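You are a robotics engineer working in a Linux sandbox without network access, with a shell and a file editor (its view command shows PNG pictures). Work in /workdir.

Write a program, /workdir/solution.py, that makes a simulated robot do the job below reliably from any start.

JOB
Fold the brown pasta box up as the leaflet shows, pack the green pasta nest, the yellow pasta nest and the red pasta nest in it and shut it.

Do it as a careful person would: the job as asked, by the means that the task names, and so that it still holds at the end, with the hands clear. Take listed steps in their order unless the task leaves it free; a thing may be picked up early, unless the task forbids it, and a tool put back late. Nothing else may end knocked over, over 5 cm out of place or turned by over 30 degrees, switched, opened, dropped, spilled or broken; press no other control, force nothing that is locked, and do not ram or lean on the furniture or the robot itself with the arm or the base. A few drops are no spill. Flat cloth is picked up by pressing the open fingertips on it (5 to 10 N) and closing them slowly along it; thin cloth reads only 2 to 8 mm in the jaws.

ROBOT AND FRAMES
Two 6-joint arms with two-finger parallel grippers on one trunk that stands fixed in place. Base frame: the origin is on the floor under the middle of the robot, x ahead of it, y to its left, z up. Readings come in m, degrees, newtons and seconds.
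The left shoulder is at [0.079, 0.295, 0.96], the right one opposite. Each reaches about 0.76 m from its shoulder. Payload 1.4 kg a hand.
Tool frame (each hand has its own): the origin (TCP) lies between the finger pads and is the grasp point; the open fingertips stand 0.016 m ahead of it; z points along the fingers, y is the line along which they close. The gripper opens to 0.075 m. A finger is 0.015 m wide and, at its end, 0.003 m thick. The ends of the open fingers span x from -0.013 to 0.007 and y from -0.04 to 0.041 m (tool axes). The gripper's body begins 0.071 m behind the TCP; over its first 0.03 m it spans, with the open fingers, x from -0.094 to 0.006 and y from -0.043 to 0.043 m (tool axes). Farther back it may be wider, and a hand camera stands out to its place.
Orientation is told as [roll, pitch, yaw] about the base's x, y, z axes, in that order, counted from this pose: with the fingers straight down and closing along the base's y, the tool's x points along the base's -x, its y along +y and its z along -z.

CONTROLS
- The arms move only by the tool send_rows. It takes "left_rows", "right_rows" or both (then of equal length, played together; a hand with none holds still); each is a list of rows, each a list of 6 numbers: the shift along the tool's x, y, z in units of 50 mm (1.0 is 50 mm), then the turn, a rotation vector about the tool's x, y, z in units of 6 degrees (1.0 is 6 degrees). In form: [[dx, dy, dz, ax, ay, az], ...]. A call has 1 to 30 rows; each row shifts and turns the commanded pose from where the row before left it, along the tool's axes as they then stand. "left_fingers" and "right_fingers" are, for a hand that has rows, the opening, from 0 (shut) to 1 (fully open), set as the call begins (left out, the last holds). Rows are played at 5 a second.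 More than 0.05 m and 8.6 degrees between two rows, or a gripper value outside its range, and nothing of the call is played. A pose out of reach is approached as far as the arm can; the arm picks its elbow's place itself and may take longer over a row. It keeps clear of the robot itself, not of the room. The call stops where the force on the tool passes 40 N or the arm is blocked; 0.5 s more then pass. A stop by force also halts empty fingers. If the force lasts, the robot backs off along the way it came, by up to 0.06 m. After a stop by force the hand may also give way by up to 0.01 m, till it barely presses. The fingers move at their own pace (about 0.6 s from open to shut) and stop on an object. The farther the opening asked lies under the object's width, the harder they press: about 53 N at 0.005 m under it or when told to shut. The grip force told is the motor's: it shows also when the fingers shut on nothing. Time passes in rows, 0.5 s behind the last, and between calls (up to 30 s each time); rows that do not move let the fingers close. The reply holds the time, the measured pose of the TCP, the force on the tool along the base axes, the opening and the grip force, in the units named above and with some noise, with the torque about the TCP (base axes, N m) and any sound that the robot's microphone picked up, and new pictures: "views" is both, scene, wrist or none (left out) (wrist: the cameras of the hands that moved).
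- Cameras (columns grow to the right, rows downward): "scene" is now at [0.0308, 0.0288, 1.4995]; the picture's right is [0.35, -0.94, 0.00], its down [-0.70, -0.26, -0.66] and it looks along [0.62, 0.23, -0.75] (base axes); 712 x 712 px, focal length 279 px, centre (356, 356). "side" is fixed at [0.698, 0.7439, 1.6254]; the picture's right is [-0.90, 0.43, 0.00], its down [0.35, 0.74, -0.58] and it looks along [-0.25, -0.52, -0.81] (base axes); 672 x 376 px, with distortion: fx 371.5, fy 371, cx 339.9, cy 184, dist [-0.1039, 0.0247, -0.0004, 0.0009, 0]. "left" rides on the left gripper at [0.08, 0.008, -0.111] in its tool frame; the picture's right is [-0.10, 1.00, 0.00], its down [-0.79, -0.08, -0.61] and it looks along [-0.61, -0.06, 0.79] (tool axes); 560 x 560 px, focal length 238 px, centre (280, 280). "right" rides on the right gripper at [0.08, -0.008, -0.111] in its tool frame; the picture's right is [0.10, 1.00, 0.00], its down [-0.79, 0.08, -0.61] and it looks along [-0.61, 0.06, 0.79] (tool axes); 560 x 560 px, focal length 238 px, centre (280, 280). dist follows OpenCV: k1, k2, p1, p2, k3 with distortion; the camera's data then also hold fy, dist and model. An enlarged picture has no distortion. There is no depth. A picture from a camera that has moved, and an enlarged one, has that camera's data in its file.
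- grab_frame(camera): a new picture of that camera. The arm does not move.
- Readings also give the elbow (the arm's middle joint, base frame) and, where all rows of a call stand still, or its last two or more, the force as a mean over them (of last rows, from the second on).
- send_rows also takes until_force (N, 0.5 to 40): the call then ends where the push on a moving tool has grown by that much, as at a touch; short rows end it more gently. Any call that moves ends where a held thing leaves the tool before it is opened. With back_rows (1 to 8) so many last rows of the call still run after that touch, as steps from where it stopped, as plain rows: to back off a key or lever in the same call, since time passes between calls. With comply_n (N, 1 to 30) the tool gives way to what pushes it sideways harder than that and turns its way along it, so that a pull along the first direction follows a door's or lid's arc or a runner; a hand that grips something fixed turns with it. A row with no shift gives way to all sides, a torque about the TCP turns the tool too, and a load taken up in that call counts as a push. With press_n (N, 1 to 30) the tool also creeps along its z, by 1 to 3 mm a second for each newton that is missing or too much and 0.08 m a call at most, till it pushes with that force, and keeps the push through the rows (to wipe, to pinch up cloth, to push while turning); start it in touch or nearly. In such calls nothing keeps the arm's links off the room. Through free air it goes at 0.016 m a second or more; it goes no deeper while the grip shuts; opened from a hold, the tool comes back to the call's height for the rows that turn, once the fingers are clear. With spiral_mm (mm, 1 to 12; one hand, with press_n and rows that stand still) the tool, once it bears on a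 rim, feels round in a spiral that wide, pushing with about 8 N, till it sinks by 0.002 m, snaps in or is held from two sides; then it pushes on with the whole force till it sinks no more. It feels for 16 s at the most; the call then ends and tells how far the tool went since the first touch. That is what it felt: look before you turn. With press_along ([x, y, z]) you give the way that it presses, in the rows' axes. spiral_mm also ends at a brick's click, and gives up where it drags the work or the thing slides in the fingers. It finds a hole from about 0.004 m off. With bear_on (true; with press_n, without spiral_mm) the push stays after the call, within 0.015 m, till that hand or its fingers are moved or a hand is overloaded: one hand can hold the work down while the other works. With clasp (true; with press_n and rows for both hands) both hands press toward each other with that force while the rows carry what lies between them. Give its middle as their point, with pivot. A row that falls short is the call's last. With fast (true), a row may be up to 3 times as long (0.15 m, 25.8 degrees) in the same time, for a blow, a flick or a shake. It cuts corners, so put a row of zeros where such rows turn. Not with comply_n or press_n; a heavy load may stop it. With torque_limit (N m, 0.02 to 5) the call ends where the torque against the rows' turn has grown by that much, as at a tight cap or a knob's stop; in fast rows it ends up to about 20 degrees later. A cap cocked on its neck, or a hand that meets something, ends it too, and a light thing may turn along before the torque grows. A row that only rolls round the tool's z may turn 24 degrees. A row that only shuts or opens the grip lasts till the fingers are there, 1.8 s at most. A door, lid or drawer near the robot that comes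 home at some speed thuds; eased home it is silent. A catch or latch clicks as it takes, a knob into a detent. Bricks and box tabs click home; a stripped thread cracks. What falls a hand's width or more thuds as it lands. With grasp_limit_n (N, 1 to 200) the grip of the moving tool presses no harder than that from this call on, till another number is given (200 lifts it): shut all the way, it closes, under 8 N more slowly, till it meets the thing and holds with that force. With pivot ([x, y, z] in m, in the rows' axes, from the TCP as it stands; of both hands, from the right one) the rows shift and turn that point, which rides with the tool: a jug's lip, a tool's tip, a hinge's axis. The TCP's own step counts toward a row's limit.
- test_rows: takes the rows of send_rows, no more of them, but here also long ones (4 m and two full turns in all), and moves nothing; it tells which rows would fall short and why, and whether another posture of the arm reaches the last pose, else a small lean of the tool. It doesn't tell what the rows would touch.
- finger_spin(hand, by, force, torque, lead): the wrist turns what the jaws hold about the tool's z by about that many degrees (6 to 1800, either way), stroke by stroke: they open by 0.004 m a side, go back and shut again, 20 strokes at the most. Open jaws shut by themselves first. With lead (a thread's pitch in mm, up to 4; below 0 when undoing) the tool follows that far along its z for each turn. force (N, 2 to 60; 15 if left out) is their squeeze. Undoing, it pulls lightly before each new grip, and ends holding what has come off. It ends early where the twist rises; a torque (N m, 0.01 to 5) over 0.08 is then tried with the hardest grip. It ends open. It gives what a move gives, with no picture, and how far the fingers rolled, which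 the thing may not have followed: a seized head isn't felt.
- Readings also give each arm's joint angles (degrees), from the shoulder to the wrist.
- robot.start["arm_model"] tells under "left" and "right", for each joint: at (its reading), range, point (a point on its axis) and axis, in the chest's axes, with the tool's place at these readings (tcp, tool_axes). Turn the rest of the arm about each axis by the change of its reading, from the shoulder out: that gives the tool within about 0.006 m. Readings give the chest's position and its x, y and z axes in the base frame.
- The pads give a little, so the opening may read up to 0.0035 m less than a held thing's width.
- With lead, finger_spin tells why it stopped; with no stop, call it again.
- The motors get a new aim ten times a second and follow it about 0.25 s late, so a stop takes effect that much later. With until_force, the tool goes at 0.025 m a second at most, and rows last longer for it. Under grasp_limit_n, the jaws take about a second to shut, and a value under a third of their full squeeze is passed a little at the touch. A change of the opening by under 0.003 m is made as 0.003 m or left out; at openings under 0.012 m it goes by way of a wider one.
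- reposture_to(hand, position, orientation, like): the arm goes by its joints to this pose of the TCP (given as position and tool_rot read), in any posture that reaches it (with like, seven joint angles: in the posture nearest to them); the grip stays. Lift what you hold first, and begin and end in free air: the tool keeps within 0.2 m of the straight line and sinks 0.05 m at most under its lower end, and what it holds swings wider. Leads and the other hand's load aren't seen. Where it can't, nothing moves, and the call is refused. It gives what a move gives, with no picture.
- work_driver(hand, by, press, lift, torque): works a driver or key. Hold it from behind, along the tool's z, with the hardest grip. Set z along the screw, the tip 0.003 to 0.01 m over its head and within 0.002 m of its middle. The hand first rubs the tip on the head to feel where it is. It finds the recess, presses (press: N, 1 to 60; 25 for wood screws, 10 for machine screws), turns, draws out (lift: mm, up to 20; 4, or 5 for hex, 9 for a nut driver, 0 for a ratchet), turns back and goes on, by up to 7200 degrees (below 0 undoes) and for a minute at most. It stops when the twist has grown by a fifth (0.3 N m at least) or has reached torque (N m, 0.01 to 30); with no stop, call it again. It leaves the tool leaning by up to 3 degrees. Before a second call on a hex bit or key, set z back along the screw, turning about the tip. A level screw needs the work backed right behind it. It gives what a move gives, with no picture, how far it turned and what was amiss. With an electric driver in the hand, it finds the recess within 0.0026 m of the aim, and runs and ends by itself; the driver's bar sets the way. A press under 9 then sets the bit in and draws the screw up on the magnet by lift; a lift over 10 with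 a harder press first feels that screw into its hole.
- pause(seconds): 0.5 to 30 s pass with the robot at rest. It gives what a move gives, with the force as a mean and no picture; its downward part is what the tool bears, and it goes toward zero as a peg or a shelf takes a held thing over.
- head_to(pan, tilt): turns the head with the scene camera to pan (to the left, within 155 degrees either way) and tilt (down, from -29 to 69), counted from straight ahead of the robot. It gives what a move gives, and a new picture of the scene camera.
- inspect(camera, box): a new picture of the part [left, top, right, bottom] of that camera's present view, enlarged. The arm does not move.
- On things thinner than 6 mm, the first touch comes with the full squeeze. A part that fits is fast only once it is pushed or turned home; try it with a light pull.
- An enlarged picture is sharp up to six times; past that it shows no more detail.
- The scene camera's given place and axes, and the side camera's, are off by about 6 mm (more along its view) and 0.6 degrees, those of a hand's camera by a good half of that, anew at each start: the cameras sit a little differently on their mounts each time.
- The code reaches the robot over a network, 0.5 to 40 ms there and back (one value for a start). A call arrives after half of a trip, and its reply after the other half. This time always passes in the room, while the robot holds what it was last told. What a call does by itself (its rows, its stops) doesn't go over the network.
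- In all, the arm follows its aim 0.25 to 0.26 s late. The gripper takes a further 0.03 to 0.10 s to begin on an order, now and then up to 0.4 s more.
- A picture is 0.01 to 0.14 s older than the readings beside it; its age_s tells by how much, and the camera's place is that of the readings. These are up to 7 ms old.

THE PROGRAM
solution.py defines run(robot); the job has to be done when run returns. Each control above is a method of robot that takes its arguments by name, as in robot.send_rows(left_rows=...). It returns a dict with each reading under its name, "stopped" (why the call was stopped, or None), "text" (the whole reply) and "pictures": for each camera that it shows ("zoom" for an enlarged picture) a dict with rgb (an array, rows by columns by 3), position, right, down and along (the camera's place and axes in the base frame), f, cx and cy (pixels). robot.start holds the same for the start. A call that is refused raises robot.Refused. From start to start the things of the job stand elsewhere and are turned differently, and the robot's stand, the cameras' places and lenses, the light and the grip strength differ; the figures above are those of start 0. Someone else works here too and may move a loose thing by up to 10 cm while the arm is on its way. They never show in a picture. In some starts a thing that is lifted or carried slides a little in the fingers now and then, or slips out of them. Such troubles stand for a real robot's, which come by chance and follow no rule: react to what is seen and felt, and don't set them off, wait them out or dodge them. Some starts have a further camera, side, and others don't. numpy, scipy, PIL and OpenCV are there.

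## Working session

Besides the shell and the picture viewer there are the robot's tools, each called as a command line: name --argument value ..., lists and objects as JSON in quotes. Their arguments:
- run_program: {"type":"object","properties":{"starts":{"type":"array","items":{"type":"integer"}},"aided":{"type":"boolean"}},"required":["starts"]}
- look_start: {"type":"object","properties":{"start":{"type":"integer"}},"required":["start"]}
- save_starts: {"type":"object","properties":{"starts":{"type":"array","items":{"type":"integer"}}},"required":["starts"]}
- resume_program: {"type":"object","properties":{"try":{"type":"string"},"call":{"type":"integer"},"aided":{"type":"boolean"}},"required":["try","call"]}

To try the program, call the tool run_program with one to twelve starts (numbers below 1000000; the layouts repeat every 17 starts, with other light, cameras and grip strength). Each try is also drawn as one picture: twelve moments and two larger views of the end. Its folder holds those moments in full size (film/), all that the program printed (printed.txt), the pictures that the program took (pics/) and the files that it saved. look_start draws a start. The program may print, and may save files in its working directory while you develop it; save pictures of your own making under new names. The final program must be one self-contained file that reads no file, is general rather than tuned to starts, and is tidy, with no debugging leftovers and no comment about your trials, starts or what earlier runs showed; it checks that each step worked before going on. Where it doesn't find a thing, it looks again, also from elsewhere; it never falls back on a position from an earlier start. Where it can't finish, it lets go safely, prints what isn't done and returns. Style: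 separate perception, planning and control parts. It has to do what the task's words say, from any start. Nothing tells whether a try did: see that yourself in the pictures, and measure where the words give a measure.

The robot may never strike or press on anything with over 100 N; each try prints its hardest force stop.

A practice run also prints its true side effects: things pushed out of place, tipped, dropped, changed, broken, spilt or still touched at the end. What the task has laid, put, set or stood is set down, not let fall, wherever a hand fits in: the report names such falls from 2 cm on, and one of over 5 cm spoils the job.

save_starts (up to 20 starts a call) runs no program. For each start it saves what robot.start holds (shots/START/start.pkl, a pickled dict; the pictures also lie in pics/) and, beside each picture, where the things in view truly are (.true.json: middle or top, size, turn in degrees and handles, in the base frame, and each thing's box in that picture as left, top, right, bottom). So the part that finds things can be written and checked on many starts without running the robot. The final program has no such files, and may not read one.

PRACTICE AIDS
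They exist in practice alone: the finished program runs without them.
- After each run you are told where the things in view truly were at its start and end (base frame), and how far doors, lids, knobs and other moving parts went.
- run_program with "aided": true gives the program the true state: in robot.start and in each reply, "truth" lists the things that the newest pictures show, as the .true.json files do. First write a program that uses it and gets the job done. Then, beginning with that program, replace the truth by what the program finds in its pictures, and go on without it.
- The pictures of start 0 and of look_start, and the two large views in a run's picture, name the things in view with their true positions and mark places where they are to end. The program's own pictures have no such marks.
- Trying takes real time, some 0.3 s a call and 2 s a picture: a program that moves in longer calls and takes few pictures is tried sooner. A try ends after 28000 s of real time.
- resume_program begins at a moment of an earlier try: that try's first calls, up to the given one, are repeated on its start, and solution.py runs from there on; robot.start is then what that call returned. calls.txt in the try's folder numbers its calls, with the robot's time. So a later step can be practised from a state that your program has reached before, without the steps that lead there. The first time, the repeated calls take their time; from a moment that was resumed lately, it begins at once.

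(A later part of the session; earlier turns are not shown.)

```bash
cd /workdir && cat src/a_math.py src/b_shapes.py src/c_arm.py
```

```text
"""Folds a pasta box from its flat blank, packs three pasta nests in it and shuts it.

Lengths are in mm, angles in degrees (joint angles in radians) and forces in N.
"""
import contextlib
import functools
import itertools

import cv2
import numpy as np
from scipy.ndimage import maximum_filter
from scipy.optimize import least_squares
from scipy.spatial.distance import cdist
from scipy.spatial.transform import Rotation

HANDS = ('left', 'right')
X, Y, Z = np.eye(3)


class Trouble(Exception):
    """A step of the job can't be done."""


class Mishap(Exception):
    """A move went wrong, and may be tried again after a new look."""


# ======================================================================================
# Geometry
# ======================================================================================

def sind(angle):
    return np.sin(np.radians(angle))


def cosd(angle):
    return np.cos(np.radians(angle))


def unit(v):
    v = np.asarray(v, float)
    return v / (np.linalg.norm(v, axis=-1, keepdims=True) + 1e-12)


def dot(a, b):
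    return (a * b).sum(-1)


def turn(axis, degrees):
    """Rotation matrices about one axis."""
    x, y, z = unit(axis)
    k = np.array([[0, -z, y], [z, 0, -x], [-y, x, 0]])
    a = np.radians(degrees)[..., None, None]
    return np.eye(3) + np.sin(a) * k + (1 - np.cos(a)) * (k @ k)


def rotate(rotation, v):
    return (rotation @ np.asarray(v, float)[..., None])[..., 0]


def pose(position=(0, 0, 0), rotation=np.eye(3)):
    position = np.asarray(position, float)
    out = np.zeros(np.broadcast_shapes(position.shape[:-1], rotation.shape[:-2]) + (4, 4))
    out[..., :3, :3], out[..., :3, 3], out[..., 3, 3] = rotation, position, 1
    return out


def inverse(frame):
    back = np.swapaxes(frame[..., :3, :3], -1, -2)
    return pose(-rotate(back, frame[..., :3, 3]), back)


def place(frame, points):
    """Points (n, 3), or one point, carried by each of the frames."""
    points = np.asarray(points, float)
    if points.ndim == 1:
        return rotate(frame[..., :3, :3], points) + frame[..., :3, 3]
    return points @ np.swapaxes(frame[..., :3, :3], -1, -2) + frame[..., None, :3, 3]


def swing(point, axis, degrees):
    """The motion of turning about a line."""
    rotation = turn(axis, degrees)
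    return pose(point - rotate(rotation, point), rotation)


def twist(v):
    """The pose for a shift and a rotation vector (radians)."""
    return pose(v[:3], Rotation.from_rotvec(v[3:6]).as_matrix())


def untwist(frame):
    return np.concatenate([frame[..., :3, 3], Rotation.from_matrix(frame[..., :3, :3]).as_rotvec()], -1)


def between(a, b, share):
    step = untwist(inverse(a) @ b)
    return a @ twist(step * share)


def resample(wanted, given, rows):
    return np.stack([np.interp(wanted, given, column) for column in np.transpose(rows)], -1)


def nearest_rotation(matrix):
    u, _, v = np.linalg.svd(matrix)
    return u @ v


def angle_about(axis, a, b):
    """Signed angle (radians) from a to b, seen along the axis."""
    return np.arctan2(dot(np.cross(a, b), axis), dot(a, b) - dot(a, axis) * dot(b, axis))


def pointing(z, x):
    """The rotation whose z axis is z and whose x axis is as near to x as it can be."""
    z = unit(z)
    x = unit(x - z * dot(z, np.asarray(x, float))[..., None])
    return np.stack([x, np.cross(z, x), z], -1)


def held_at(point, rotation, spot):
    """The tool pose that has its spot (tool frame) at the point."""
    return pose(point - rotate(rotation, spot), rotation)


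# ======================================================================================
# Model of the box
# ======================================================================================
# The box's frame has its origin under the middle of the base, +y toward the lid and +z up.

CARD = 2.6
WALL = 48.0
NEST_RADIUS, NEST_HEIGHT, BOARD = 27.0, 24.0, 9.0


class Block:
    """A convex outline (anticlockwise), drawn out from one height to another, at a pose."""

    def __init__(self, frame, outline, low, high):
        self.frame, self.outline, self.low, self.high = frame, np.array(outline, float), low, high
        along = unit(np.roll(self.outline, -1, 0) - self.outline)
        self.normals = along[:, ::-1] * [1, -1]

    def distance(self, points):
        local = (points - self.frame[:3, 3]) @ self.frame[:3, :3]
        across = (local[..., :2] @ self.normals.T - dot(self.outline, self.normals)).max(-1)
        upward = np.maximum(self.low - local[..., 2], local[..., 2] - self.high)
        return np.hypot(np.maximum(across, 0), np.maximum(upward, 0)) + np.minimum(np.maximum(across, upward), 0)

    def hides(self, eye, points):
        """Which of the points the block hides from the eye."""
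        eye = place(inverse(self.frame), eye)
        rays = place(inverse(self.frame), points) - eye
        normals = np.vstack([np.c_[self.normals, np.zeros(len(self.normals))], Z, -Z])
        room = np.r_[dot(self.outline, self.normals), self.high, -self.low] - normals @ eye
        rate = rays @ normals.T
        share = room / np.where(np.abs(rate) < 1e-9, 1e-9, rate)
        enter = np.where(rate < 0, share, 0).max(1)
        return np.maximum(enter, 0) < np.minimum(np.where(rate >= 0, share, 1).min(1), 1)


def rectangle(left, right, near, far):
    return [(left, near), (right, near), (right, far), (left, far)]


class Panel:
    """A panel of the flat blank: what it hangs on, its crease, the way it sticks out and its outline."""

    def __init__(self, parent, crease, outward, outline):
        self.parent, self.outline = parent, np.array(outline, float)
        self.crease, self.outward = np.array([*crease, CARD / 2]), np.array([*outward, 0.0])
        self.axis = np.cross(self.outward, Z)
        self.length = ((self.outline - crease) @ outward).max()
        self.rim = np.vstack([np.linspace((*a, 0), (*b, 0), int(np.linalg.norm(b - a) / 40) + 1, endpoint=False)
                              for a, b in zip(self.outline, np.roll(self.outline, -1, 0))])

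    def mirrored(self):
        flip = np.array([-1, 1])
        return Panel(self.parent.replace('right', 'left'), self.crease[:2] * flip, self.outward[:2] * flip,
                     self.outline[::-1] * flip)


def _panels():
    right = {
        'right side': Panel('base', (91.5, 0), (1, 0), rectangle(91.5, 139.5, -73.6, 73.6)),
        'right front ear': Panel('right side', (116, -73.2), (0, -1), [
            (94.5, -73.2), (94.5, -133.5), (127.5, -133.5), (137.5, -113.5), (137.5, -73.2)]),
        'right back ear': Panel('right side', (116, 73.2), (0, 1), [
            (94.5, 73.2), (137.5, 73.2), (137.5, 109.6), (127.5, 129.6), (94.5, 129.6)]),
        'right wing': Panel('lid', (87, 211), (1, 0), [
            (87, 131.5), (97, 136), (103, 140), (115, 156), (126.3, 176), (126.3, 247.5), (87, 262)])}
    return {
        'base': Panel(None, (0, 0), (0, 1), rectangle(-91.5, 91.5, -76.5, 76.5)),
        'front wall': Panel('base', (0, -76.5), (0, -1), rectangle(-92.3, 92.3, -124.5, -76.5)),
        'wall top': Panel('front wall', (0, -124.5), (0, -1), rectangle(-88.3, 88.3, -131.1, -124.5)),
        'inner wall': Panel('wall top', (0, -131.1), (0, -1), [(-85.6, -178), (85.6, -178), (88.3, -131.1), (-88.3, -131.1)]),
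        'back wall': Panel('base', (0, 76.5), (0, 1), rectangle(-91.5, 91.5, 76.5, 124.7)),
        'lid': Panel('back wall', (0, 124.7), (0, 1), rectangle(-87, 87, 124.7, 267.7)),
        'flap': Panel('lid', (0, 267.7), (0, 1), [(-81.4, 267.7), (81.4, 267.7), (69.7, 308.5), (-69.7, 308.5)]),
        **right, **{name.replace('right', 'left'): panel.mirrored() for name, panel in right.items()}}


PANELS = _panels()


class Box:
    """Where the box is, how far each of its creases is folded, and where on its base which nests stand."""

    def __init__(self, frame, angles=None, nests=None):
        self.frame, self.nests = frame, nests or {}
        self.angles = {name: 0.0 for name in PANELS} | (angles or {})

    def folded(self, angles):
        return Box(self.frame, self.angles | angles, self.nests)

    def at(self, frame):
        return Box(frame, self.angles, self.nests)

    def holding(self, nests):
        return Box(self.frame, self.angles, nests)

    def panel(self, name):
        """What carries a panel's points from the flat blank to their place in the room."""
        panel = PANELS[name]
        if panel.parent is None:
            return self.frame
        return self.panel(panel.parent) @ swing(panel.crease, panel.axis, self.angles[name])

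    def blocks(self):
        return ({name: Block(self.panel(name), panel.outline, 0, CARD) for name, panel in PANELS.items()}
                | {colour: nest_block(place(self.frame, (*spot, CARD))) for colour, spot in self.nests.items()})

    def rim(self, names=PANELS):
        """Points along the edges of the panels."""
        return np.vstack([place(self.panel(name), PANELS[name].rim) for name in names])


def nest_block(foot):
    angles = np.arange(0, 360, 45)
    return Block(pose(foot), (NEST_RADIUS + 2) * np.c_[cosd(angles), sind(angles)], 0, NEST_HEIGHT)


# ======================================================================================
# Shape of the robot
# ======================================================================================

PLATFORM = Block(np.eye(4), rectangle(-72, 160, -415, 415), 820, 900)
TIP = 16.0
FULL_GAP = 75.0


def _balls(first, last, count, radius):
    return np.c_[np.linspace(first, last, count), np.full(count, radius)]


def _finger():
    """Balls (x, y, z, radius) that fill a finger whose pad lies at y = 0."""
    rows = []
    for z in (14.7, 11, 7, 2, -4, -10, -17, -24, -32, -40, -48):
        radius = np.interp(z, [-45, -8, 16], [11, 2.8, 1.25])
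        back = np.interp(z, [-42, -34, -22, 7, 16], [-94, -65, -45, -13, -4])
        count = int((6 - back - 2 * radius) / max(5, 1.6 * radius)) + 2
        rows.append(_balls((back + radius, radius, z), (6 - radius, radius, z), count, radius))
    return np.vstack(rows)


FINGER = _finger()
PALM = np.vstack([_balls((x, -29, -70), (x, 29, -70), 4, 15) for x in np.linspace(-80, -8, 5)]
                 + [_balls((-44, 0, -105), (-44, 0, -150), 3, 34), _balls((0, 0, -115), (60, 0, -115), 5, 9),
                    [(82, 0, -113, 16)]])


def hand_balls(gap):
    """Balls that fill the gripper, in the tool's frame."""
    finger = FINGER + [0, gap / 2, 0, 0]
    return np.vstack([finger, finger * [1, -1, 1, 1], PALM])


def rough_hand(gap):
    """A few balls round the gripper, in the tool's frame."""
    half = np.array([(0, 2, 8, 9), (-9, 3, -8, 15), (-17, 6, -32, 23), (-58, 9, -48, 24)]) + [0, gap / 2, 0, 0]
    half = np.vstack([half, (-70, 20, -70, 30), (-18, 20, -70, 30)])
    return np.vstack([half, half * [1, -1, 1, 1], (-44, 0, -108, 35), (-44, 0, -145, 35), (15, 0, -115, 14), (45, 0, -115, 14),
                      (82, 0, -113, 22)])


def carry(frames, balls):
    centres = place(frames, balls[:, :3])
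    return np.concatenate([centres, np.broadcast_to(balls[:, 3:], centres.shape[:-1] + (1,))], -1)


def clearance(balls, blocks):
    """The least distance from the balls (..., n, 4) to any of the blocks."""
    return np.min([(block.distance(balls[..., :3]) - balls[..., 3]).min(-1) for block in blocks], 0)


def apart(a, b):
    """The least distance from the balls a (..., n, 4) to the balls b (k, 4)."""
    distances = cdist(a[..., :3].reshape(-1, 3), b[:, :3]) - b[:, 3]
    return (distances.min(1).reshape(a.shape[:-1]) - a[..., 3]).min(-1)


# ======================================================================================
# Model of an arm
# ======================================================================================

class Chain:
    """The six joints of an arm, as the robot describes them."""

    USED = [0, 1, 3, 4, 5, 6]

    def __init__(self, start, hand):
        model = start['arm_model'][hand]
        chest = np.array(start['chest position']) * 1000
        self.home = np.radians(model['at'])[self.USED]
        self.low, self.high = np.radians(model['range'])[self.USED].T
        self.points = np.array(model['point'])[self.USED] * 1000 + chest
        self.axes = unit(np.array(model['axis'])[self.USED])
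        self.tool = pose(np.array(model['tcp']) * 1000 + chest, nearest_rotation(np.array(model['tool_axes']).T))
        self.wrist = self.points[5] + self.axes[5] * dot(self.points[4] - self.points[5], self.axes[5])

    def links(self, q):
        """How each link has moved from its home pose: (..., 6, 4, 4)."""
        moved, out = np.eye(4), []
        for i in range(6):
            moved = moved @ swing(self.points[i], self.axes[i], np.degrees(q[..., i] - self.home[i]))
            out.append(moved)
        return np.stack(out, -3)

    def forward(self, q):
        return self.links(q)[..., 5, :, :] @ self.tool

    def joints(self, q):
        """A point on each joint's axis, and that axis."""
        links = self.links(q)
        return rotate(links[..., :3, :3], self.points) + links[..., :3, 3], rotate(links[..., :3, :3], self.axes)

    def balls(self, q):
        """Balls that fill the upper arm, the forearm and the wrist."""
        p, links = self.points, self.links(q)
        outward = unit(p[4] - self.wrist)
        parts = {1: _balls(p[1] + 90 * unit(p[2] - p[1]), p[2], 4, 55), 2: _balls(p[2] + 45 * Z, p[3], 7, 44),
                 3: np.vstack([_balls(p[3], p[3] + 30 * outward, 2, 42), _balls(self.wrist, self.wrist + 64 * outward, 3, 41)])}
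        return np.concatenate([carry(links[..., link, :, :], balls) for link, balls in parts.items()], -2)

    def torques(self, q, point, force):
        """The joint torques (N m) that make the tool push with a force at a point."""
        points, axes = self.joints(q)
        return dot(axes, np.cross(point[..., None, :] - points, np.asarray(force)[..., None, :])) / 1000

    def solve(self, tool):
        """Joint angles for tool poses. Beyond reach the elbow comes out past straight."""
        p, a = self.points, self.axes
        moved = tool @ inverse(self.tool)
        normal = a[1]
        wrist = place(moved, self.wrist) - p[0]
        outward = np.cross(normal, Z)
        d0 = angle_about(a[0], outward * np.sign(outward @ (self.wrist - p[0])), wrist)
        back = turn(a[0], -np.degrees(d0))
        wrist, rest = rotate(back, wrist) + p[0], back @ moved[..., :3, :3]
        aim = rotate(rest, a[5])
        d4 = (np.arcsin(np.clip(aim @ normal, -1, 1)) - np.arcsin(a[5] @ normal)) * np.sign(np.cross(a[4], a[5]) @ normal)
        tilt = turn(a[4], np.degrees(d4))
        pitch = angle_about(normal, rotate(tilt, a[5]), aim)
        lean = turn(normal, np.degrees(pitch))
        d5 = angle_about(a[5], a[4], rotate(np.swapaxes(lean @ tilt, -1, -2) @ rest, a[4]))
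        span = wrist - rotate(lean, self.wrist - p[3]) - p[1]
        upper, fore = p[2] - p[1], p[3] - p[2]
        cosine = (dot(span, span) - upper @ upper - fore @ fore) / (2 * np.sqrt((upper @ upper) * (fore @ fore)))
        bend = np.arccos(np.clip(cosine, -1, 1)) - np.clip(3 * (cosine - 1), 0, 1)
        bent = angle_about(normal, upper, fore)
        d2 = np.sign(bent) * bend - bent
        d1 = angle_about(normal, upper + rotate(turn(normal, np.degrees(d2)), fore), span)
        q = self.home + np.stack([d0, d1, d2, pitch - d1 - d2, d4, d5], -1)
        middle = (self.low + self.high) / 2
        return (q - middle + np.pi) % (2 * np.pi) - np.pi + middle

    def margin(self, q):
        """Degrees left to the nearest joint's end, or to a stretched elbow."""
        low = np.maximum(self.low, np.radians([-180, -180, 20, -180, -180, -180]))
        return np.degrees(np.minimum(q - low, self.high - q).min(-1))


class Arm:
    """An arm with what is known of how its true pose differs from its readings."""

    STIFFNESS = np.array([310, 300, 300, 20, 18, 12.0])
    REST = np.radians([-50, -30, 108, 74, 90, 0])
    FRICTION = np.array([1.0, 1.5, 1.5, 0.12, 0.1, 0.1])
    GIVE = np.array([1.5, 1.1, 1.0, 7.5, 5.4, 10.0]) / 1000

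    def __init__(self, start, hand):
        self.hand = hand
        self.chain = Chain(start, hand)
        self.offsets, self.shift, self.mount = np.zeros(6), np.zeros(3), np.zeros(6)
        self.camera = inverse(self.read_pose(start)) @ camera_pose(start['pictures'][hand])
        self.camera[:3, 3] = 80, 7.5 if hand == 'left' else -7.5, -111

    def read_pose(self, reply):
        rotation = Rotation.from_euler('xyz', reply[self.hand + '_tool_rot'], degrees=True).as_matrix()
        return pose(np.array(reply[self.hand + '_position']) * 1000, rotation * [-1, 1, -1])

    def read_joints(self, reply):
        return self.chain.solve(self.read_pose(reply))

    def sag(self, q):
        """How far the hand's weight bends the joints beyond what the motors read."""
        return self.GIVE * self.chain.torques(q, place(self.chain.forward(q), (-40, 0, -110)), (0, 0, -9.0))

    def true_joints(self, q, aim=None):
        """The joints' true angles at readings q, with the motors aiming at aim."""
        torque = 0 if aim is None else self.STIFFNESS * (aim - q)
        return q + self.offsets + self.sag(q) - self.GIVE * torque

    def tool(self, q):
        return pose(self.shift) @ self.chain.forward(q)

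    def solve(self, tool):
        return self.chain.solve(pose(-self.shift) @ tool)

    def eye(self, readings, aim):
        """The true pose of the hand's camera."""
        return self.tool(self.true_joints(readings, aim)) @ self.camera @ twist(self.mount)

    def outline(self, q, gap):
        """Balls round the arm and its hand."""
        return self.told_outline(q, gap) + [*self.shift, 0]

    def told_outline(self, aims, gap):
        """Balls round the arm where the robot takes it to be, as it keeps the arms clear of each other."""
        return np.concatenate([self.chain.balls(aims), carry(self.chain.forward(aims), rough_hand(gap))], -2)

    def aim(self, q, force=(0, 0, 0), spot=(0, 0, 0)):
        """What to tell the motors, so that the joints truly stand at q while the tool's spot pushes with the force."""
        tool = self.chain.forward(q)
        torque = self.chain.torques(q, tool[..., :3, 3] + rotate(tool[..., :3, :3], spot), force)
        return q - self.offsets - self.sag(q) + torque * (1 / self.STIFFNESS + self.GIVE)

    def push(self, q, aim, spot):
        """The force with which the tool's spot pushes, as the motors' lag shows it."""
        levers = self.chain.torques(q, place(self.chain.forward(q), spot), np.eye(3)).T
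        return np.linalg.lstsq(levers / self.FRICTION[:, None], self.STIFFNESS * (aim - q) / self.FRICTION, rcond=None)[0]


def camera_pose(picture):
    return pose(np.array(picture['position']) * 1000, nearest_rotation(np.c_[picture['right'], picture['down'], picture['along']]))
```

```bash
cd /workdir && cat src/e_plan.py
```

```text
# ======================================================================================
# Planning: ways for the hands
# ======================================================================================

class Stroke:
    """One of the choices for one arm: its tool poses, and the force that a spot of the hand exerts at each."""

    def __init__(self, arm, choices, index, cost):
        self.arm, self.hand, self.cost = arm, arm.hand, cost
        self.tools, self.spot, self.forces = choices.tools[index], choices.spots[index], choices.forces[index]
        self.gap, self.boxes, self.entry = choices.gap, choices.boxes, choices.entry
        self.manner, self.after = choices.manner, choices.after
        self.joints, self.points = arm.solve(self.tools), place(self.tools, self.spot)

    def aims(self, load=1.0, shift=(0, 0, 0)):
        return self.arm.aim(self.arm.solve(pose(shift) @ self.tools), self.forces * load, self.spot)

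    def outline(self):
        """Balls round the arm and the hand, both where they are and where the motors aim."""
        some = np.unique(np.linspace(0, len(self.tools) - 1, 5).round().astype(int))
        balls = np.vstack([*self.arm.outline(self.joints[some], self.gap), *self.arm.told_outline(self.aims()[some], self.gap)])
        return balls[np.unique((balls / 14).round(), axis=0, return_index=True)[1]]


class Choices:
    """Many ways to do the same thing: tools (m, n, 4, 4), spots (m, 3), forces (m, n, 3), dislike (m).

    The box is in the given shapes along the way, the fingers may touch the named panels, and they come in from entry.
    """

    def __init__(self, tools, spots, forces, gap, dislike, boxes, touched, entry):
        self.tools, self.gap, self.boxes, self.touched, self.entry = tools, gap, boxes, touched, entry
        self.spots = np.broadcast_to(spots, (len(tools), 3))
        self.forces = np.broadcast_to(forces, tools.shape[:2] + (3,))
        self.dislike = np.broadcast_to(dislike, len(tools))
        self.manner, self.after = 'hold', {}

    def meant(self, manner, after=()):
        """Notes in what manner the stroke is to be made, and the angles that it should leave behind."""
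        self.manner, self.after = manner, dict(after)
        return self


def shortfall(have, least, ample):
    """Nothing where there is ample room, 1 at the least that will do, and endless below that."""
    return np.where(have < least, np.inf, np.maximum((ample - have) / (ample - least), 0) ** 2)


class Planner:
    """Picks, from the ways to do a thing, those that the arms reach with room to spare.

    After failures it is less strict about which is best, so that it does not pick the same one again.
    """

    def __init__(self, arms, table):
        self.arms, self.table, self.nests, self.failures = arms, table, [], 0

    @property
    def low(self):
        return self.table.low + self.nests

    def room(self, arm, q, gap):
        """How near the arm comes to the platform or a tall thing, and all but its fingers to the table."""
        balls = arm.outline(q, gap)
        palm = carry(arm.tool(q), PALM)
        return np.minimum(clearance(balls, [PLATFORM] + self.table.tall), (palm[..., 2] - palm[..., 3]).min(-1) - self.table.height + 10)

    def box_room(self, tools, gap, box, touched=()):
        """How near the hand comes to the box and low things, but for its fingers and the panels that they are to touch."""
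        reach = tools[..., :3, 3].reshape(-1, 3)
        blocks = {name: block for name, block in [*box.blocks().items(), *enumerate(self.low)]
                  if name == 'base' or block.distance(reach).min() < 200}
        fingers = carry(tools, hand_balls(gap)[:-len(PALM)])
        room = [clearance(fingers, [block]) + (14 if name in touched else 0) for name, block in blocks.items()]
        return np.minimum(np.min(room, 0), clearance(carry(tools, PALM), blocks.values()) - 3)

    def strokes(self, choices, hand, most=1, beside=None):
        """The best of the choices for a hand, best first, clear of the balls beside."""
        arm, gap = self.arms[hand], choices.gap
        some = np.unique(np.linspace(0, choices.tools.shape[1] - 1, 7).round().astype(int))
        q = arm.solve(choices.tools[:, some])
        cost = choices.dislike + shortfall(arm.chain.margin(q).min(1), 4, 16)
        cost += min(self.failures, 3) * np.random.default_rng(self.failures).random(len(cost))
        cost[np.abs(np.diff(q, axis=1)).max((1, 2), initial=0) > 2] = np.inf
        order = np.argsort(cost)[:np.isfinite(cost).sum()]
        found, size = [], 170 // len(some)
        for first in range(0, len(order), size):
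            batch = order[first:first + size]
            limit = sorted(found)[most - 1][0] if len(found) >= most else np.inf
            if cost[batch[0]] >= limit:
                break
            aims = arm.aim(q[batch], choices.forces[batch][:, some], choices.spots[batch][:, None])
            told = arm.told_outline(aims, gap)
            room = np.minimum(self.room(arm, q[batch], gap), clearance(told, [PLATFORM]))
            total = cost[batch] + shortfall(arm.chain.margin(aims).min(1), 1, 6) + shortfall(room.min(1), 12, 30)
            if beside is not None:
                total += shortfall(np.minimum(apart(arm.outline(q[batch], gap), beside), apart(told, beside) + 3).min(1), 10, 32)
            for step in some:
                left = total < limit
                if left.any():
                    room = self.box_room(choices.tools[batch[left], step], gap, choices.boxes[step], choices.touched)
                    total[left] += shortfall(room, 1.5, 7) / 2
            found += [(c, i) for c, i in zip(total, batch) if c < limit]
        return [Stroke(arm, choices, i, c) for c, i in sorted(found)[:most]]

    def single(self, choices, hands=HANDS, beside=None):
        return min((s for hand in hands for s in self.strokes(choices, hand, 1, beside)), key=lambda s: s.cost, default=None)

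    def pair(self, holds, works, hands=HANDS):
        """The best strokes for one hand to hold while the other does the works, one after the other."""
        best, plan = np.inf, None
        for hand in hands:
            options = []
            for work in works:
                options.append(self.strokes(work, hand, 24))
                if not options[-1]:
                    break
            if not all(options):
                continue
            for rank in (0, 5, 13, 23):
                seeds = [strokes[min(rank, len(strokes) - 1)] for strokes in options]
                if sum(seed.cost for seed in seeds) >= best - 0.3:
                    break
                hold = self.single(holds, [other(hand)], np.vstack([seed.outline() for seed in seeds]))
                if hold is not None and hold.cost + sum(seed.cost for seed in seeds) < best:
                    best, plan = hold.cost + sum(seed.cost for seed in seeds), [hold] + seeds
        return plan

    def plan(self, box, ways):
        """The best strokes for the ways: a hold and some works for the other hand, or one work alone."""
        holds, *works = ways(box)
        if holds is not None:
            return self.pair(holds, works)
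        stroke = self.single(works[0])
        return stroke and [stroke]

    def fits(self, box, start):
        """Whether the box has room on the table, and on its way there from the start."""
        things = [block for block in self.low + self.table.tall + [PLATFORM] if block.distance(start.frame[:3, 3] + 9 * Z) > 50]

        def room(frame):
            moved = box.at(frame)
            rim = moved.rim()
            lying = rim[rim[:, 2] < self.table.height + 12]
            return min(-self.table.top.distance(lying).max() + 5, -self.table.top.distance(moved.rim(['base'])).max() - 25,
                       *(block.distance(rim).min() for block in things))

        least = min(room(start.frame), 12) - 1
        return room(box.frame) > 12 and all(room(between(start.frame, box.frame, share)) > least for share in (0.25, 0.5, 0.75))

    def placing(self, box, ways, good=2.5):
        """Where the box should stand for the ways: the box there, the stroke that moves it (if any) and the plan."""
        plan = self.plan(box, ways)
        best, found = (sum(stroke.cost for stroke in plan), (box, None, plan)) if plan else (np.inf, None)
        ahead, aside, turned = grid(range(-240, 241, 40), range(-240, 241, 40), range(-45, 46, 15))
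        efforts = 0.7 + np.hypot(ahead, aside) / 250 + np.abs(turned) / 70
        for i in np.argsort(efforts):
            if efforts[i] + good >= best:
                break
            moved = box.at(pose((ahead[i], aside[i], 0)) @ box.frame @ pose(rotation=turn(Z, turned[i])))
            plan = self.fits(moved, box) and self.plan(moved, ways)
            if plan and efforts[i] + sum(stroke.cost for stroke in plan) < best:
                move = min(filter(None, map(self.single, moving_ways(box, moved))), key=lambda s: s.cost, default=None)
                if move:
                    best, found = efforts[i] + sum(stroke.cost for stroke in plan), (moved, move, plan)
        return found

    def remoteness(self, point):
        """How far the point lies from the nearer shoulder, seen from above."""
        return min(np.linalg.norm((point - arm.chain.points[0])[:2]) for arm in self.arms.values())

    def depots(self, foot, box):
        """The best flat and free places (x, y, z, dislike) to which a remote nest can be fetched."""
        found = []
        for ahead, aside in zip(*grid(*[range(-180, 181, 20)] * 2)):
            point = foot + (ahead, aside, 0)
            point[2] = self.table.floor(point)
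            floors = {self.table.floor(point + 34 * way) for way in (X, Y, -X, -Y, unit(X + Y), unit(X - Y), unit(Y - X), -unit(X + Y))}
            things = self.table.tall + self.nests + list(box.blocks().values())
            if len(floors) == 1 and self.table.top.distance(point) < -50 and min(thing.distance(point + 12 * Z) for thing in things) > 55:
                found.append((*point, max(self.remoteness(point) - 560, 0) / 40 + np.hypot(ahead, aside) / 200))
        return sorted(found, key=lambda end: end[3])[:12:2]

    def lookouts(self, hand, box, count, beside):
        """Postures, as unlike each other as can be, from which the hand's camera sees much of the flat blank."""
        arm, random = self.arms[hand], np.random.default_rng(1)
        lean, heading, spin = random.uniform((0, -130, -180), (42, 130, 180), (3000, 3)).T
        tips = place(box.frame, random.uniform((-170, -220, 65), (170, 320, 110), (3000, 3)))
        tools = held_at(tips, turn(Z, heading) @ turn(Y, -lean) @ turn(Z, spin) @ DOWN, TIP * Z)
        seen = place(inverse(tools @ arm.camera), box.rim())
        inside = (np.abs(seen[..., :2] + [0, 0.3] * seen[..., 2:]) < [0.95, 0.65] * seen[..., 2:]).all(-1)
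        q = arm.solve(tools)
        q = q[(inside.mean(1) > 0.5) & (arm.chain.margin(q) > 10)]
        q = q[(self.room(arm, q, FULL_GAP) > 50) & (apart(arm.outline(q, FULL_GAP), beside) > 50)]
        if len(q) < count:
            raise Trouble(f'the {hand} hand cannot look at the box')
        chosen = [np.argmin(np.linalg.norm(q - q.mean(0), axis=1))]
        while len(chosen) < count:
            chosen.append(np.argmax(cdist(q / q.std(0), q[chosen] / q.std(0)).min(1)))
        return q[chosen][np.argsort(q[chosen, 5])]

    def route(self, hand, start, goal, gap, box, beside, wide=18):
        """Joint angles that lead from start to goal, clear of everything and of the balls beside."""
        arm = self.arms[hand]

        def room(q):
            tools = arm.tool(q)
            fingers = carry(tools, hand_balls(gap))
            both = np.concatenate([arm.outline(q, gap), arm.told_outline(arm.aim(q), gap)], -2)
            return np.min([self.room(arm, q, gap) - 6, self.box_room(tools, gap, box), apart(both, beside) - 8,
                           (fingers[..., 2] - fingers[..., 3]).min(-1) - self.table.height, 4 * arm.chain.margin(q)], 0)

        def clear(a, b):
            count = int(np.abs(b - a).max() / 0.04) + 3
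            q = np.linspace(a, b, count)
            tips = place(arm.tool(q), (0, 0, TIP))
            need = np.min([least + wide / 60 * np.linalg.norm(tips - end, axis=1) for end, least in ends], 0)
            return np.all(room(q) >= np.minimum(need, wide))

        def raised(q, by):
            return arm.solve(pose(by) @ arm.tool(q))

        ends = [(place(arm.tool(q), (0, 0, TIP)), min(room(q[None])[0], 10) - 2) for q in (start, goal)]
        if clear(start, goal):
            return np.array([start, goal])
        random = np.random.default_rng(0)
        trees = [[[start]], [[goal]]]
        for attempt in range(120):
            side = attempt % 2
            stem = trees[side][-1 if attempt < 8 else random.integers(len(trees[side]))]
            if attempt < 6:
                q = raised(stem[-1], 40 * Z)
            elif attempt < 8:
                q = np.r_[stem[-1][0], arm.REST[1:]]
            elif random.random() < 0.5:
                q = raised(stem[-1], random.normal(0, 35, 3) + 40 * Z - 30 * arm.tool(stem[-1])[:3, 2])
            else:
                q = stem[-1] + random.uniform(0.2, 1) * (arm.REST - stem[-1]) * (random.random(6) < 0.7)
            if clear(stem[-1], q):
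                trees[side].append(stem + [q])
                for branch in sorted(trees[1 - side], key=lambda b: len(b) + np.abs(b[-1] - q).max())[:5]:
                    if clear(q, branch[-1]):
                        way = stem + [q] + branch[::-1]
                        return np.array(way[::-1] if side else way)
        return self.route(hand, start, goal, gap, box, beside, wide / 2) if wide > 5 else None


def other(hand):
    return HANDS[1 - HANDS.index(hand)]


# ======================================================================================
# Planning: ways to hold and fold card
# ======================================================================================

CORNERS = np.array([(x, y, TIP) for x in (6, -4) for y in (2.5, -2.5)])
KNUCKLES = np.array([(x, y, -12.0) for x in (6, -34) for y in (7, -7)])
DOWN = np.diag([-1.0, 1, -1])


def grid(*values):
    """Each combination of the values, as one array for each."""
    return [np.array(column, float) for column in zip(*itertools.product(*values))]


def slanted(ahead, lean, tilt, spin):
    """Tool rotations with the fingers down, leant toward ahead, tilted across it and spun from it."""
    across = np.cross(ahead, Z)
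    return turn(across, lean) @ turn(ahead, tilt) @ turn(Z, spin) @ pointing(-Z, ahead)


def foremost(rotations, ways):
    """The corner of the shut fingertips that leads in a direction."""
    return CORNERS[np.argmax(rotate(np.swapaxes(rotations, -1, -2), ways) @ CORNERS.T, 1)]


def pressing(boxes, name, points, force):
    """Ways to hold the box still, with the shut fingertips on a panel that lies flat: points (x, y, dislike)."""
    index, lean, heading, spin = grid(range(len(points)), (5, 17, 29, 40), range(-120, 121, 30), range(-135, 136, 45))
    points = np.array(points, float)[index.astype(int)]
    rotations = turn(Z, heading) @ turn(Y, -lean) @ turn(Z, spin) @ DOWN
    spots = foremost(rotations, -Z)
    frames = np.array([box.panel(name) for box in boxes])
    tips = place(frames, np.c_[points[:, :2], np.full(len(points), CARD * (frames[-1, 2, 2] > 0))])
    tools = held_at(np.swapaxes(tips, 0, 1), rotations[:, None], spots[:, None])
    lying = [name for name in PANELS if boxes[-1].panel(name)[2, 2] > 0.97]
    return Choices(tools, spots, force, 0, points[:, 2] + (lean / 55) ** 2, boxes, [name] + lying, Z)


def pushing(boxes, name, points, depths, lifts, inward, leans, touched):
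    """Ways to fold with the shut fingers against a panel's edge, at points (x, y, dislike) of it.

    The fingertips reach past the edge by depths, and push with lifts across the panel and with inward along it.
    Where they can't reach past it, only a finger's flat face finds a hold.
    """
    panel = PANELS[name]
    frames = np.array([box.panel(name) for box in boxes])
    outward, across = rotate(frames[:, :3, :3], panel.outward), frames[:, :3, 2]
    ahead = unit(np.cross(rotate(frames[0, :3, :3], panel.axis), Z))
    spins = (-90, -60, -20, 20, 60, 90) if np.any(depths) else (-90, 90)
    index, lean, tilt, spin = grid(range(len(points)), list(leans), range(-36, 37, 12), spins)
    points = np.array(points, float)[index.astype(int)]
    rotations = slanted(ahead, lean, tilt, spin)
    leant = turn(np.cross(ahead, Z), lean)
    spots = foremost(rotations, rotate(leant, ahead - 0.05 * Z))
    fingers = rotate(leant, -Z)[:, None]
    past = np.where(dot(fingers, across)[..., None] < 0, fingers, -outward) * np.reshape(depths, (-1, 1))
    edges = np.swapaxes(place(frames, np.c_[points[:, :2], np.zeros(len(points))]), 0, 1)
    forces = across * np.reshape(lifts, (-1, 1)) - outward * np.reshape(inward, (-1, 1))
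    raised = rotate(rotations, spots - foremost(rotations, -Z))[:, 2]
    dislike = points[:, 2] + np.array([leans[value] for value in lean]) + (tilt / 50) ** 2 + 0.3 * cosd(spin)
    dislike[raised > max(0.7, np.min(depths) / 2)] = np.inf
    return Choices(held_at(edges + past, rotations[:, None], spots[:, None]), spots, forces, 0, dislike, boxes, touched, -ahead)


def sweeping(boxes, name, point, height, forces, slack):
    """Ways to turn an upright panel, with the shut fingertips low on its outer face.

    Higher up, the fingers may stand out toward the panel by slack at the most.
    """
    frames = np.array([box.panel(name) for box in boxes])
    across = unit(frames[:, :3, 2] * [1, 1, 0])
    turned = np.degrees(np.unwrap(np.arctan2(across[:, 1], across[:, 0])))
    lean, heading, spin, follow = grid((4, 14, 24), range(-180, 180, 40), range(-180, 180, 20), (0, 0.5, 1))
    spins = spin[:, None] + follow[:, None] * (turned - turned[0])
    rotations = (turn(Z, heading) @ turn(Y, -lean))[:, None] @ turn(Z, spins) @ DOWN
    middle = CORNERS.mean(0)
    ways = rotate(np.swapaxes(rotations, -1, -2), across)
    low = (ways @ (CORNERS - middle).T).max(-1)
    high = (ways @ (KNUCKLES - middle).T).max(-1)
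    tips = place(frames, (*point, 0)) - across * np.maximum(low, high)[..., None]
    tips[..., 2] = boxes[0].frame[2, 3] + height + 5 * sind(lean)[:, None]
    dislike = (lean / 45) ** 2 + follow / 8 + shortfall(slack - (high - low).max(1), 0, slack) / 2
    forces = across * np.reshape(forces, (-1, 1))
    return Choices(held_at(tips, rotations, middle), middle, forces, 0, dislike, boxes, [name], -across[0])


def rolling(boxes, name, point, forces, gap):
    """Ways to roll a panel over the top, with the leading fingertip of the open hand on its outer face."""
    frames = np.array([box.panel(name) for box in boxes])
    ahead = boxes[0].frame[:3, 1]
    along, tilt, spin = grid((-20, 0, 20), range(-36, 37, 9), (-90, 90))
    rotations = slanted(ahead, 0 * tilt, tilt, spin)
    spots = foremost(rotations, -Z)
    spots[:, 1] = np.sign(rotations[:, :, 1] @ ahead) * (gap / 2 + 1.25)
    tips = np.swapaxes(place(frames, np.c_[along, point + 0 * along, -1 + 0 * along]), 0, 1)
    return Choices(held_at(tips, rotations[:, None], spots[:, None]), spots, forces, gap, (tilt / 45) ** 2 + np.abs(along) / 100,
                   boxes, [name, 'wall top'], -ahead)


def pinching(boxes, name, thickness):
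    """Ways to hold a standing wall upright by its faces, from above."""
    panel = PANELS[name]
    along, tilt, flip = grid((-30, 0, 30), range(-45, 46, 9), (1, -1))
    fingers = rotate(turn(Z, tilt), -panel.outward)
    points = panel.crease + 38 * panel.outward + along[:, None] * panel.axis + (thickness - CARD) / 2 * Z
    grips = pose(points, pointing(fingers, flip[:, None] * np.cross(fingers, Z)))
    tools = np.array([box.folded({name: 90}).panel(name) for box in boxes]) @ grips[:, None]
    choices = Choices(tools, np.zeros(3), np.zeros(3), 44, (tilt / 50) ** 2 + np.abs(along) / 150, boxes, family(name), Z)
    return choices.meant('lug', {name: max(boxes[0].angles[name], 78)})


def tracing(boxes, path, leans, forces, way, touched, alongs=(0,), extras=None, spins=(-90, -70, 70, 90)):
    """Ways for a fingertip to follow a path (y, z) in the box's frame, with the fingers leant toward way * y."""
    frame, extras = boxes[0].frame, extras or {0: 0}
    ahead = frame[:3, 1] * way
    along, extra, tilt, spin = grid(alongs, list(extras), range(-36, 37, 12), spins)
    rotations = slanted(ahead, extra[:, None] + np.array(leans, float), tilt[:, None], spin[:, None])
    spots = foremost(rotations[:, len(path) // 2], ahead - 0.3 * Z)
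    tips = place(frame, np.insert(np.array(path, float), 0, 0, 1)) + along[:, None, None] * frame[:3, 0]
    tools = held_at(tips, rotations, spots[:, None])
    tools[..., 2, 3] += np.maximum(0, frame[2, 3] + 2 - place(tools, CORNERS)[..., 2].min(-1))
    dislike = np.abs(along) / 100 + np.array([extras[value] for value in extra]) + (tilt / 50) ** 2 + 0.3 * cosd(spin)
    forces = np.insert(np.array(forces, float), 0, 0, 1) @ frame[:3, :3].T
    return Choices(tools, spots, forces, 0, dislike, boxes, touched, -ahead)


def carrying(box, start, ends, lift, leans, short=0):
    """Ways to bring a nest, level, from its foot at start to one of the ends (x, y, z, dislike).

    It is lifted to a height on the way, and may be gripped short of its middle. Steeply leant fingers grip higher up.
    """
    index, lean, heading, veer = grid(range(len(ends)), leans, range(-104, 105, 8), range(-60, 61, 20))
    ends, shares = np.array(ends, float)[index.astype(int)], np.array([0, 0, 1 / 4, 2 / 4, 3 / 4, 1, 1])
    feet = start + shares[:, None] * (ends[:, None, :3] - start)
    feet[:, 1:-1, 2] = lift
    yawed = turn(Z, heading[:, None] + veer[:, None] * shares)
    grips = feet - short * yawed[..., 0] + np.interp(lean, (0, 45, 56), (10, 13, 20))[:, None, None] * Z
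    spot = np.array([0, 0, 12.0])
    tools = held_at(grips, yawed @ turn(Y, -lean)[:, None] @ DOWN, spot)
    dislike = ends[:, 3] + (lean / 50) ** 2 + np.abs(veer) / 200
    return Choices(tools, spot, np.zeros(3), 2 * NEST_RADIUS + 9, dislike, [box] * len(shares), ['base'], Z)
```

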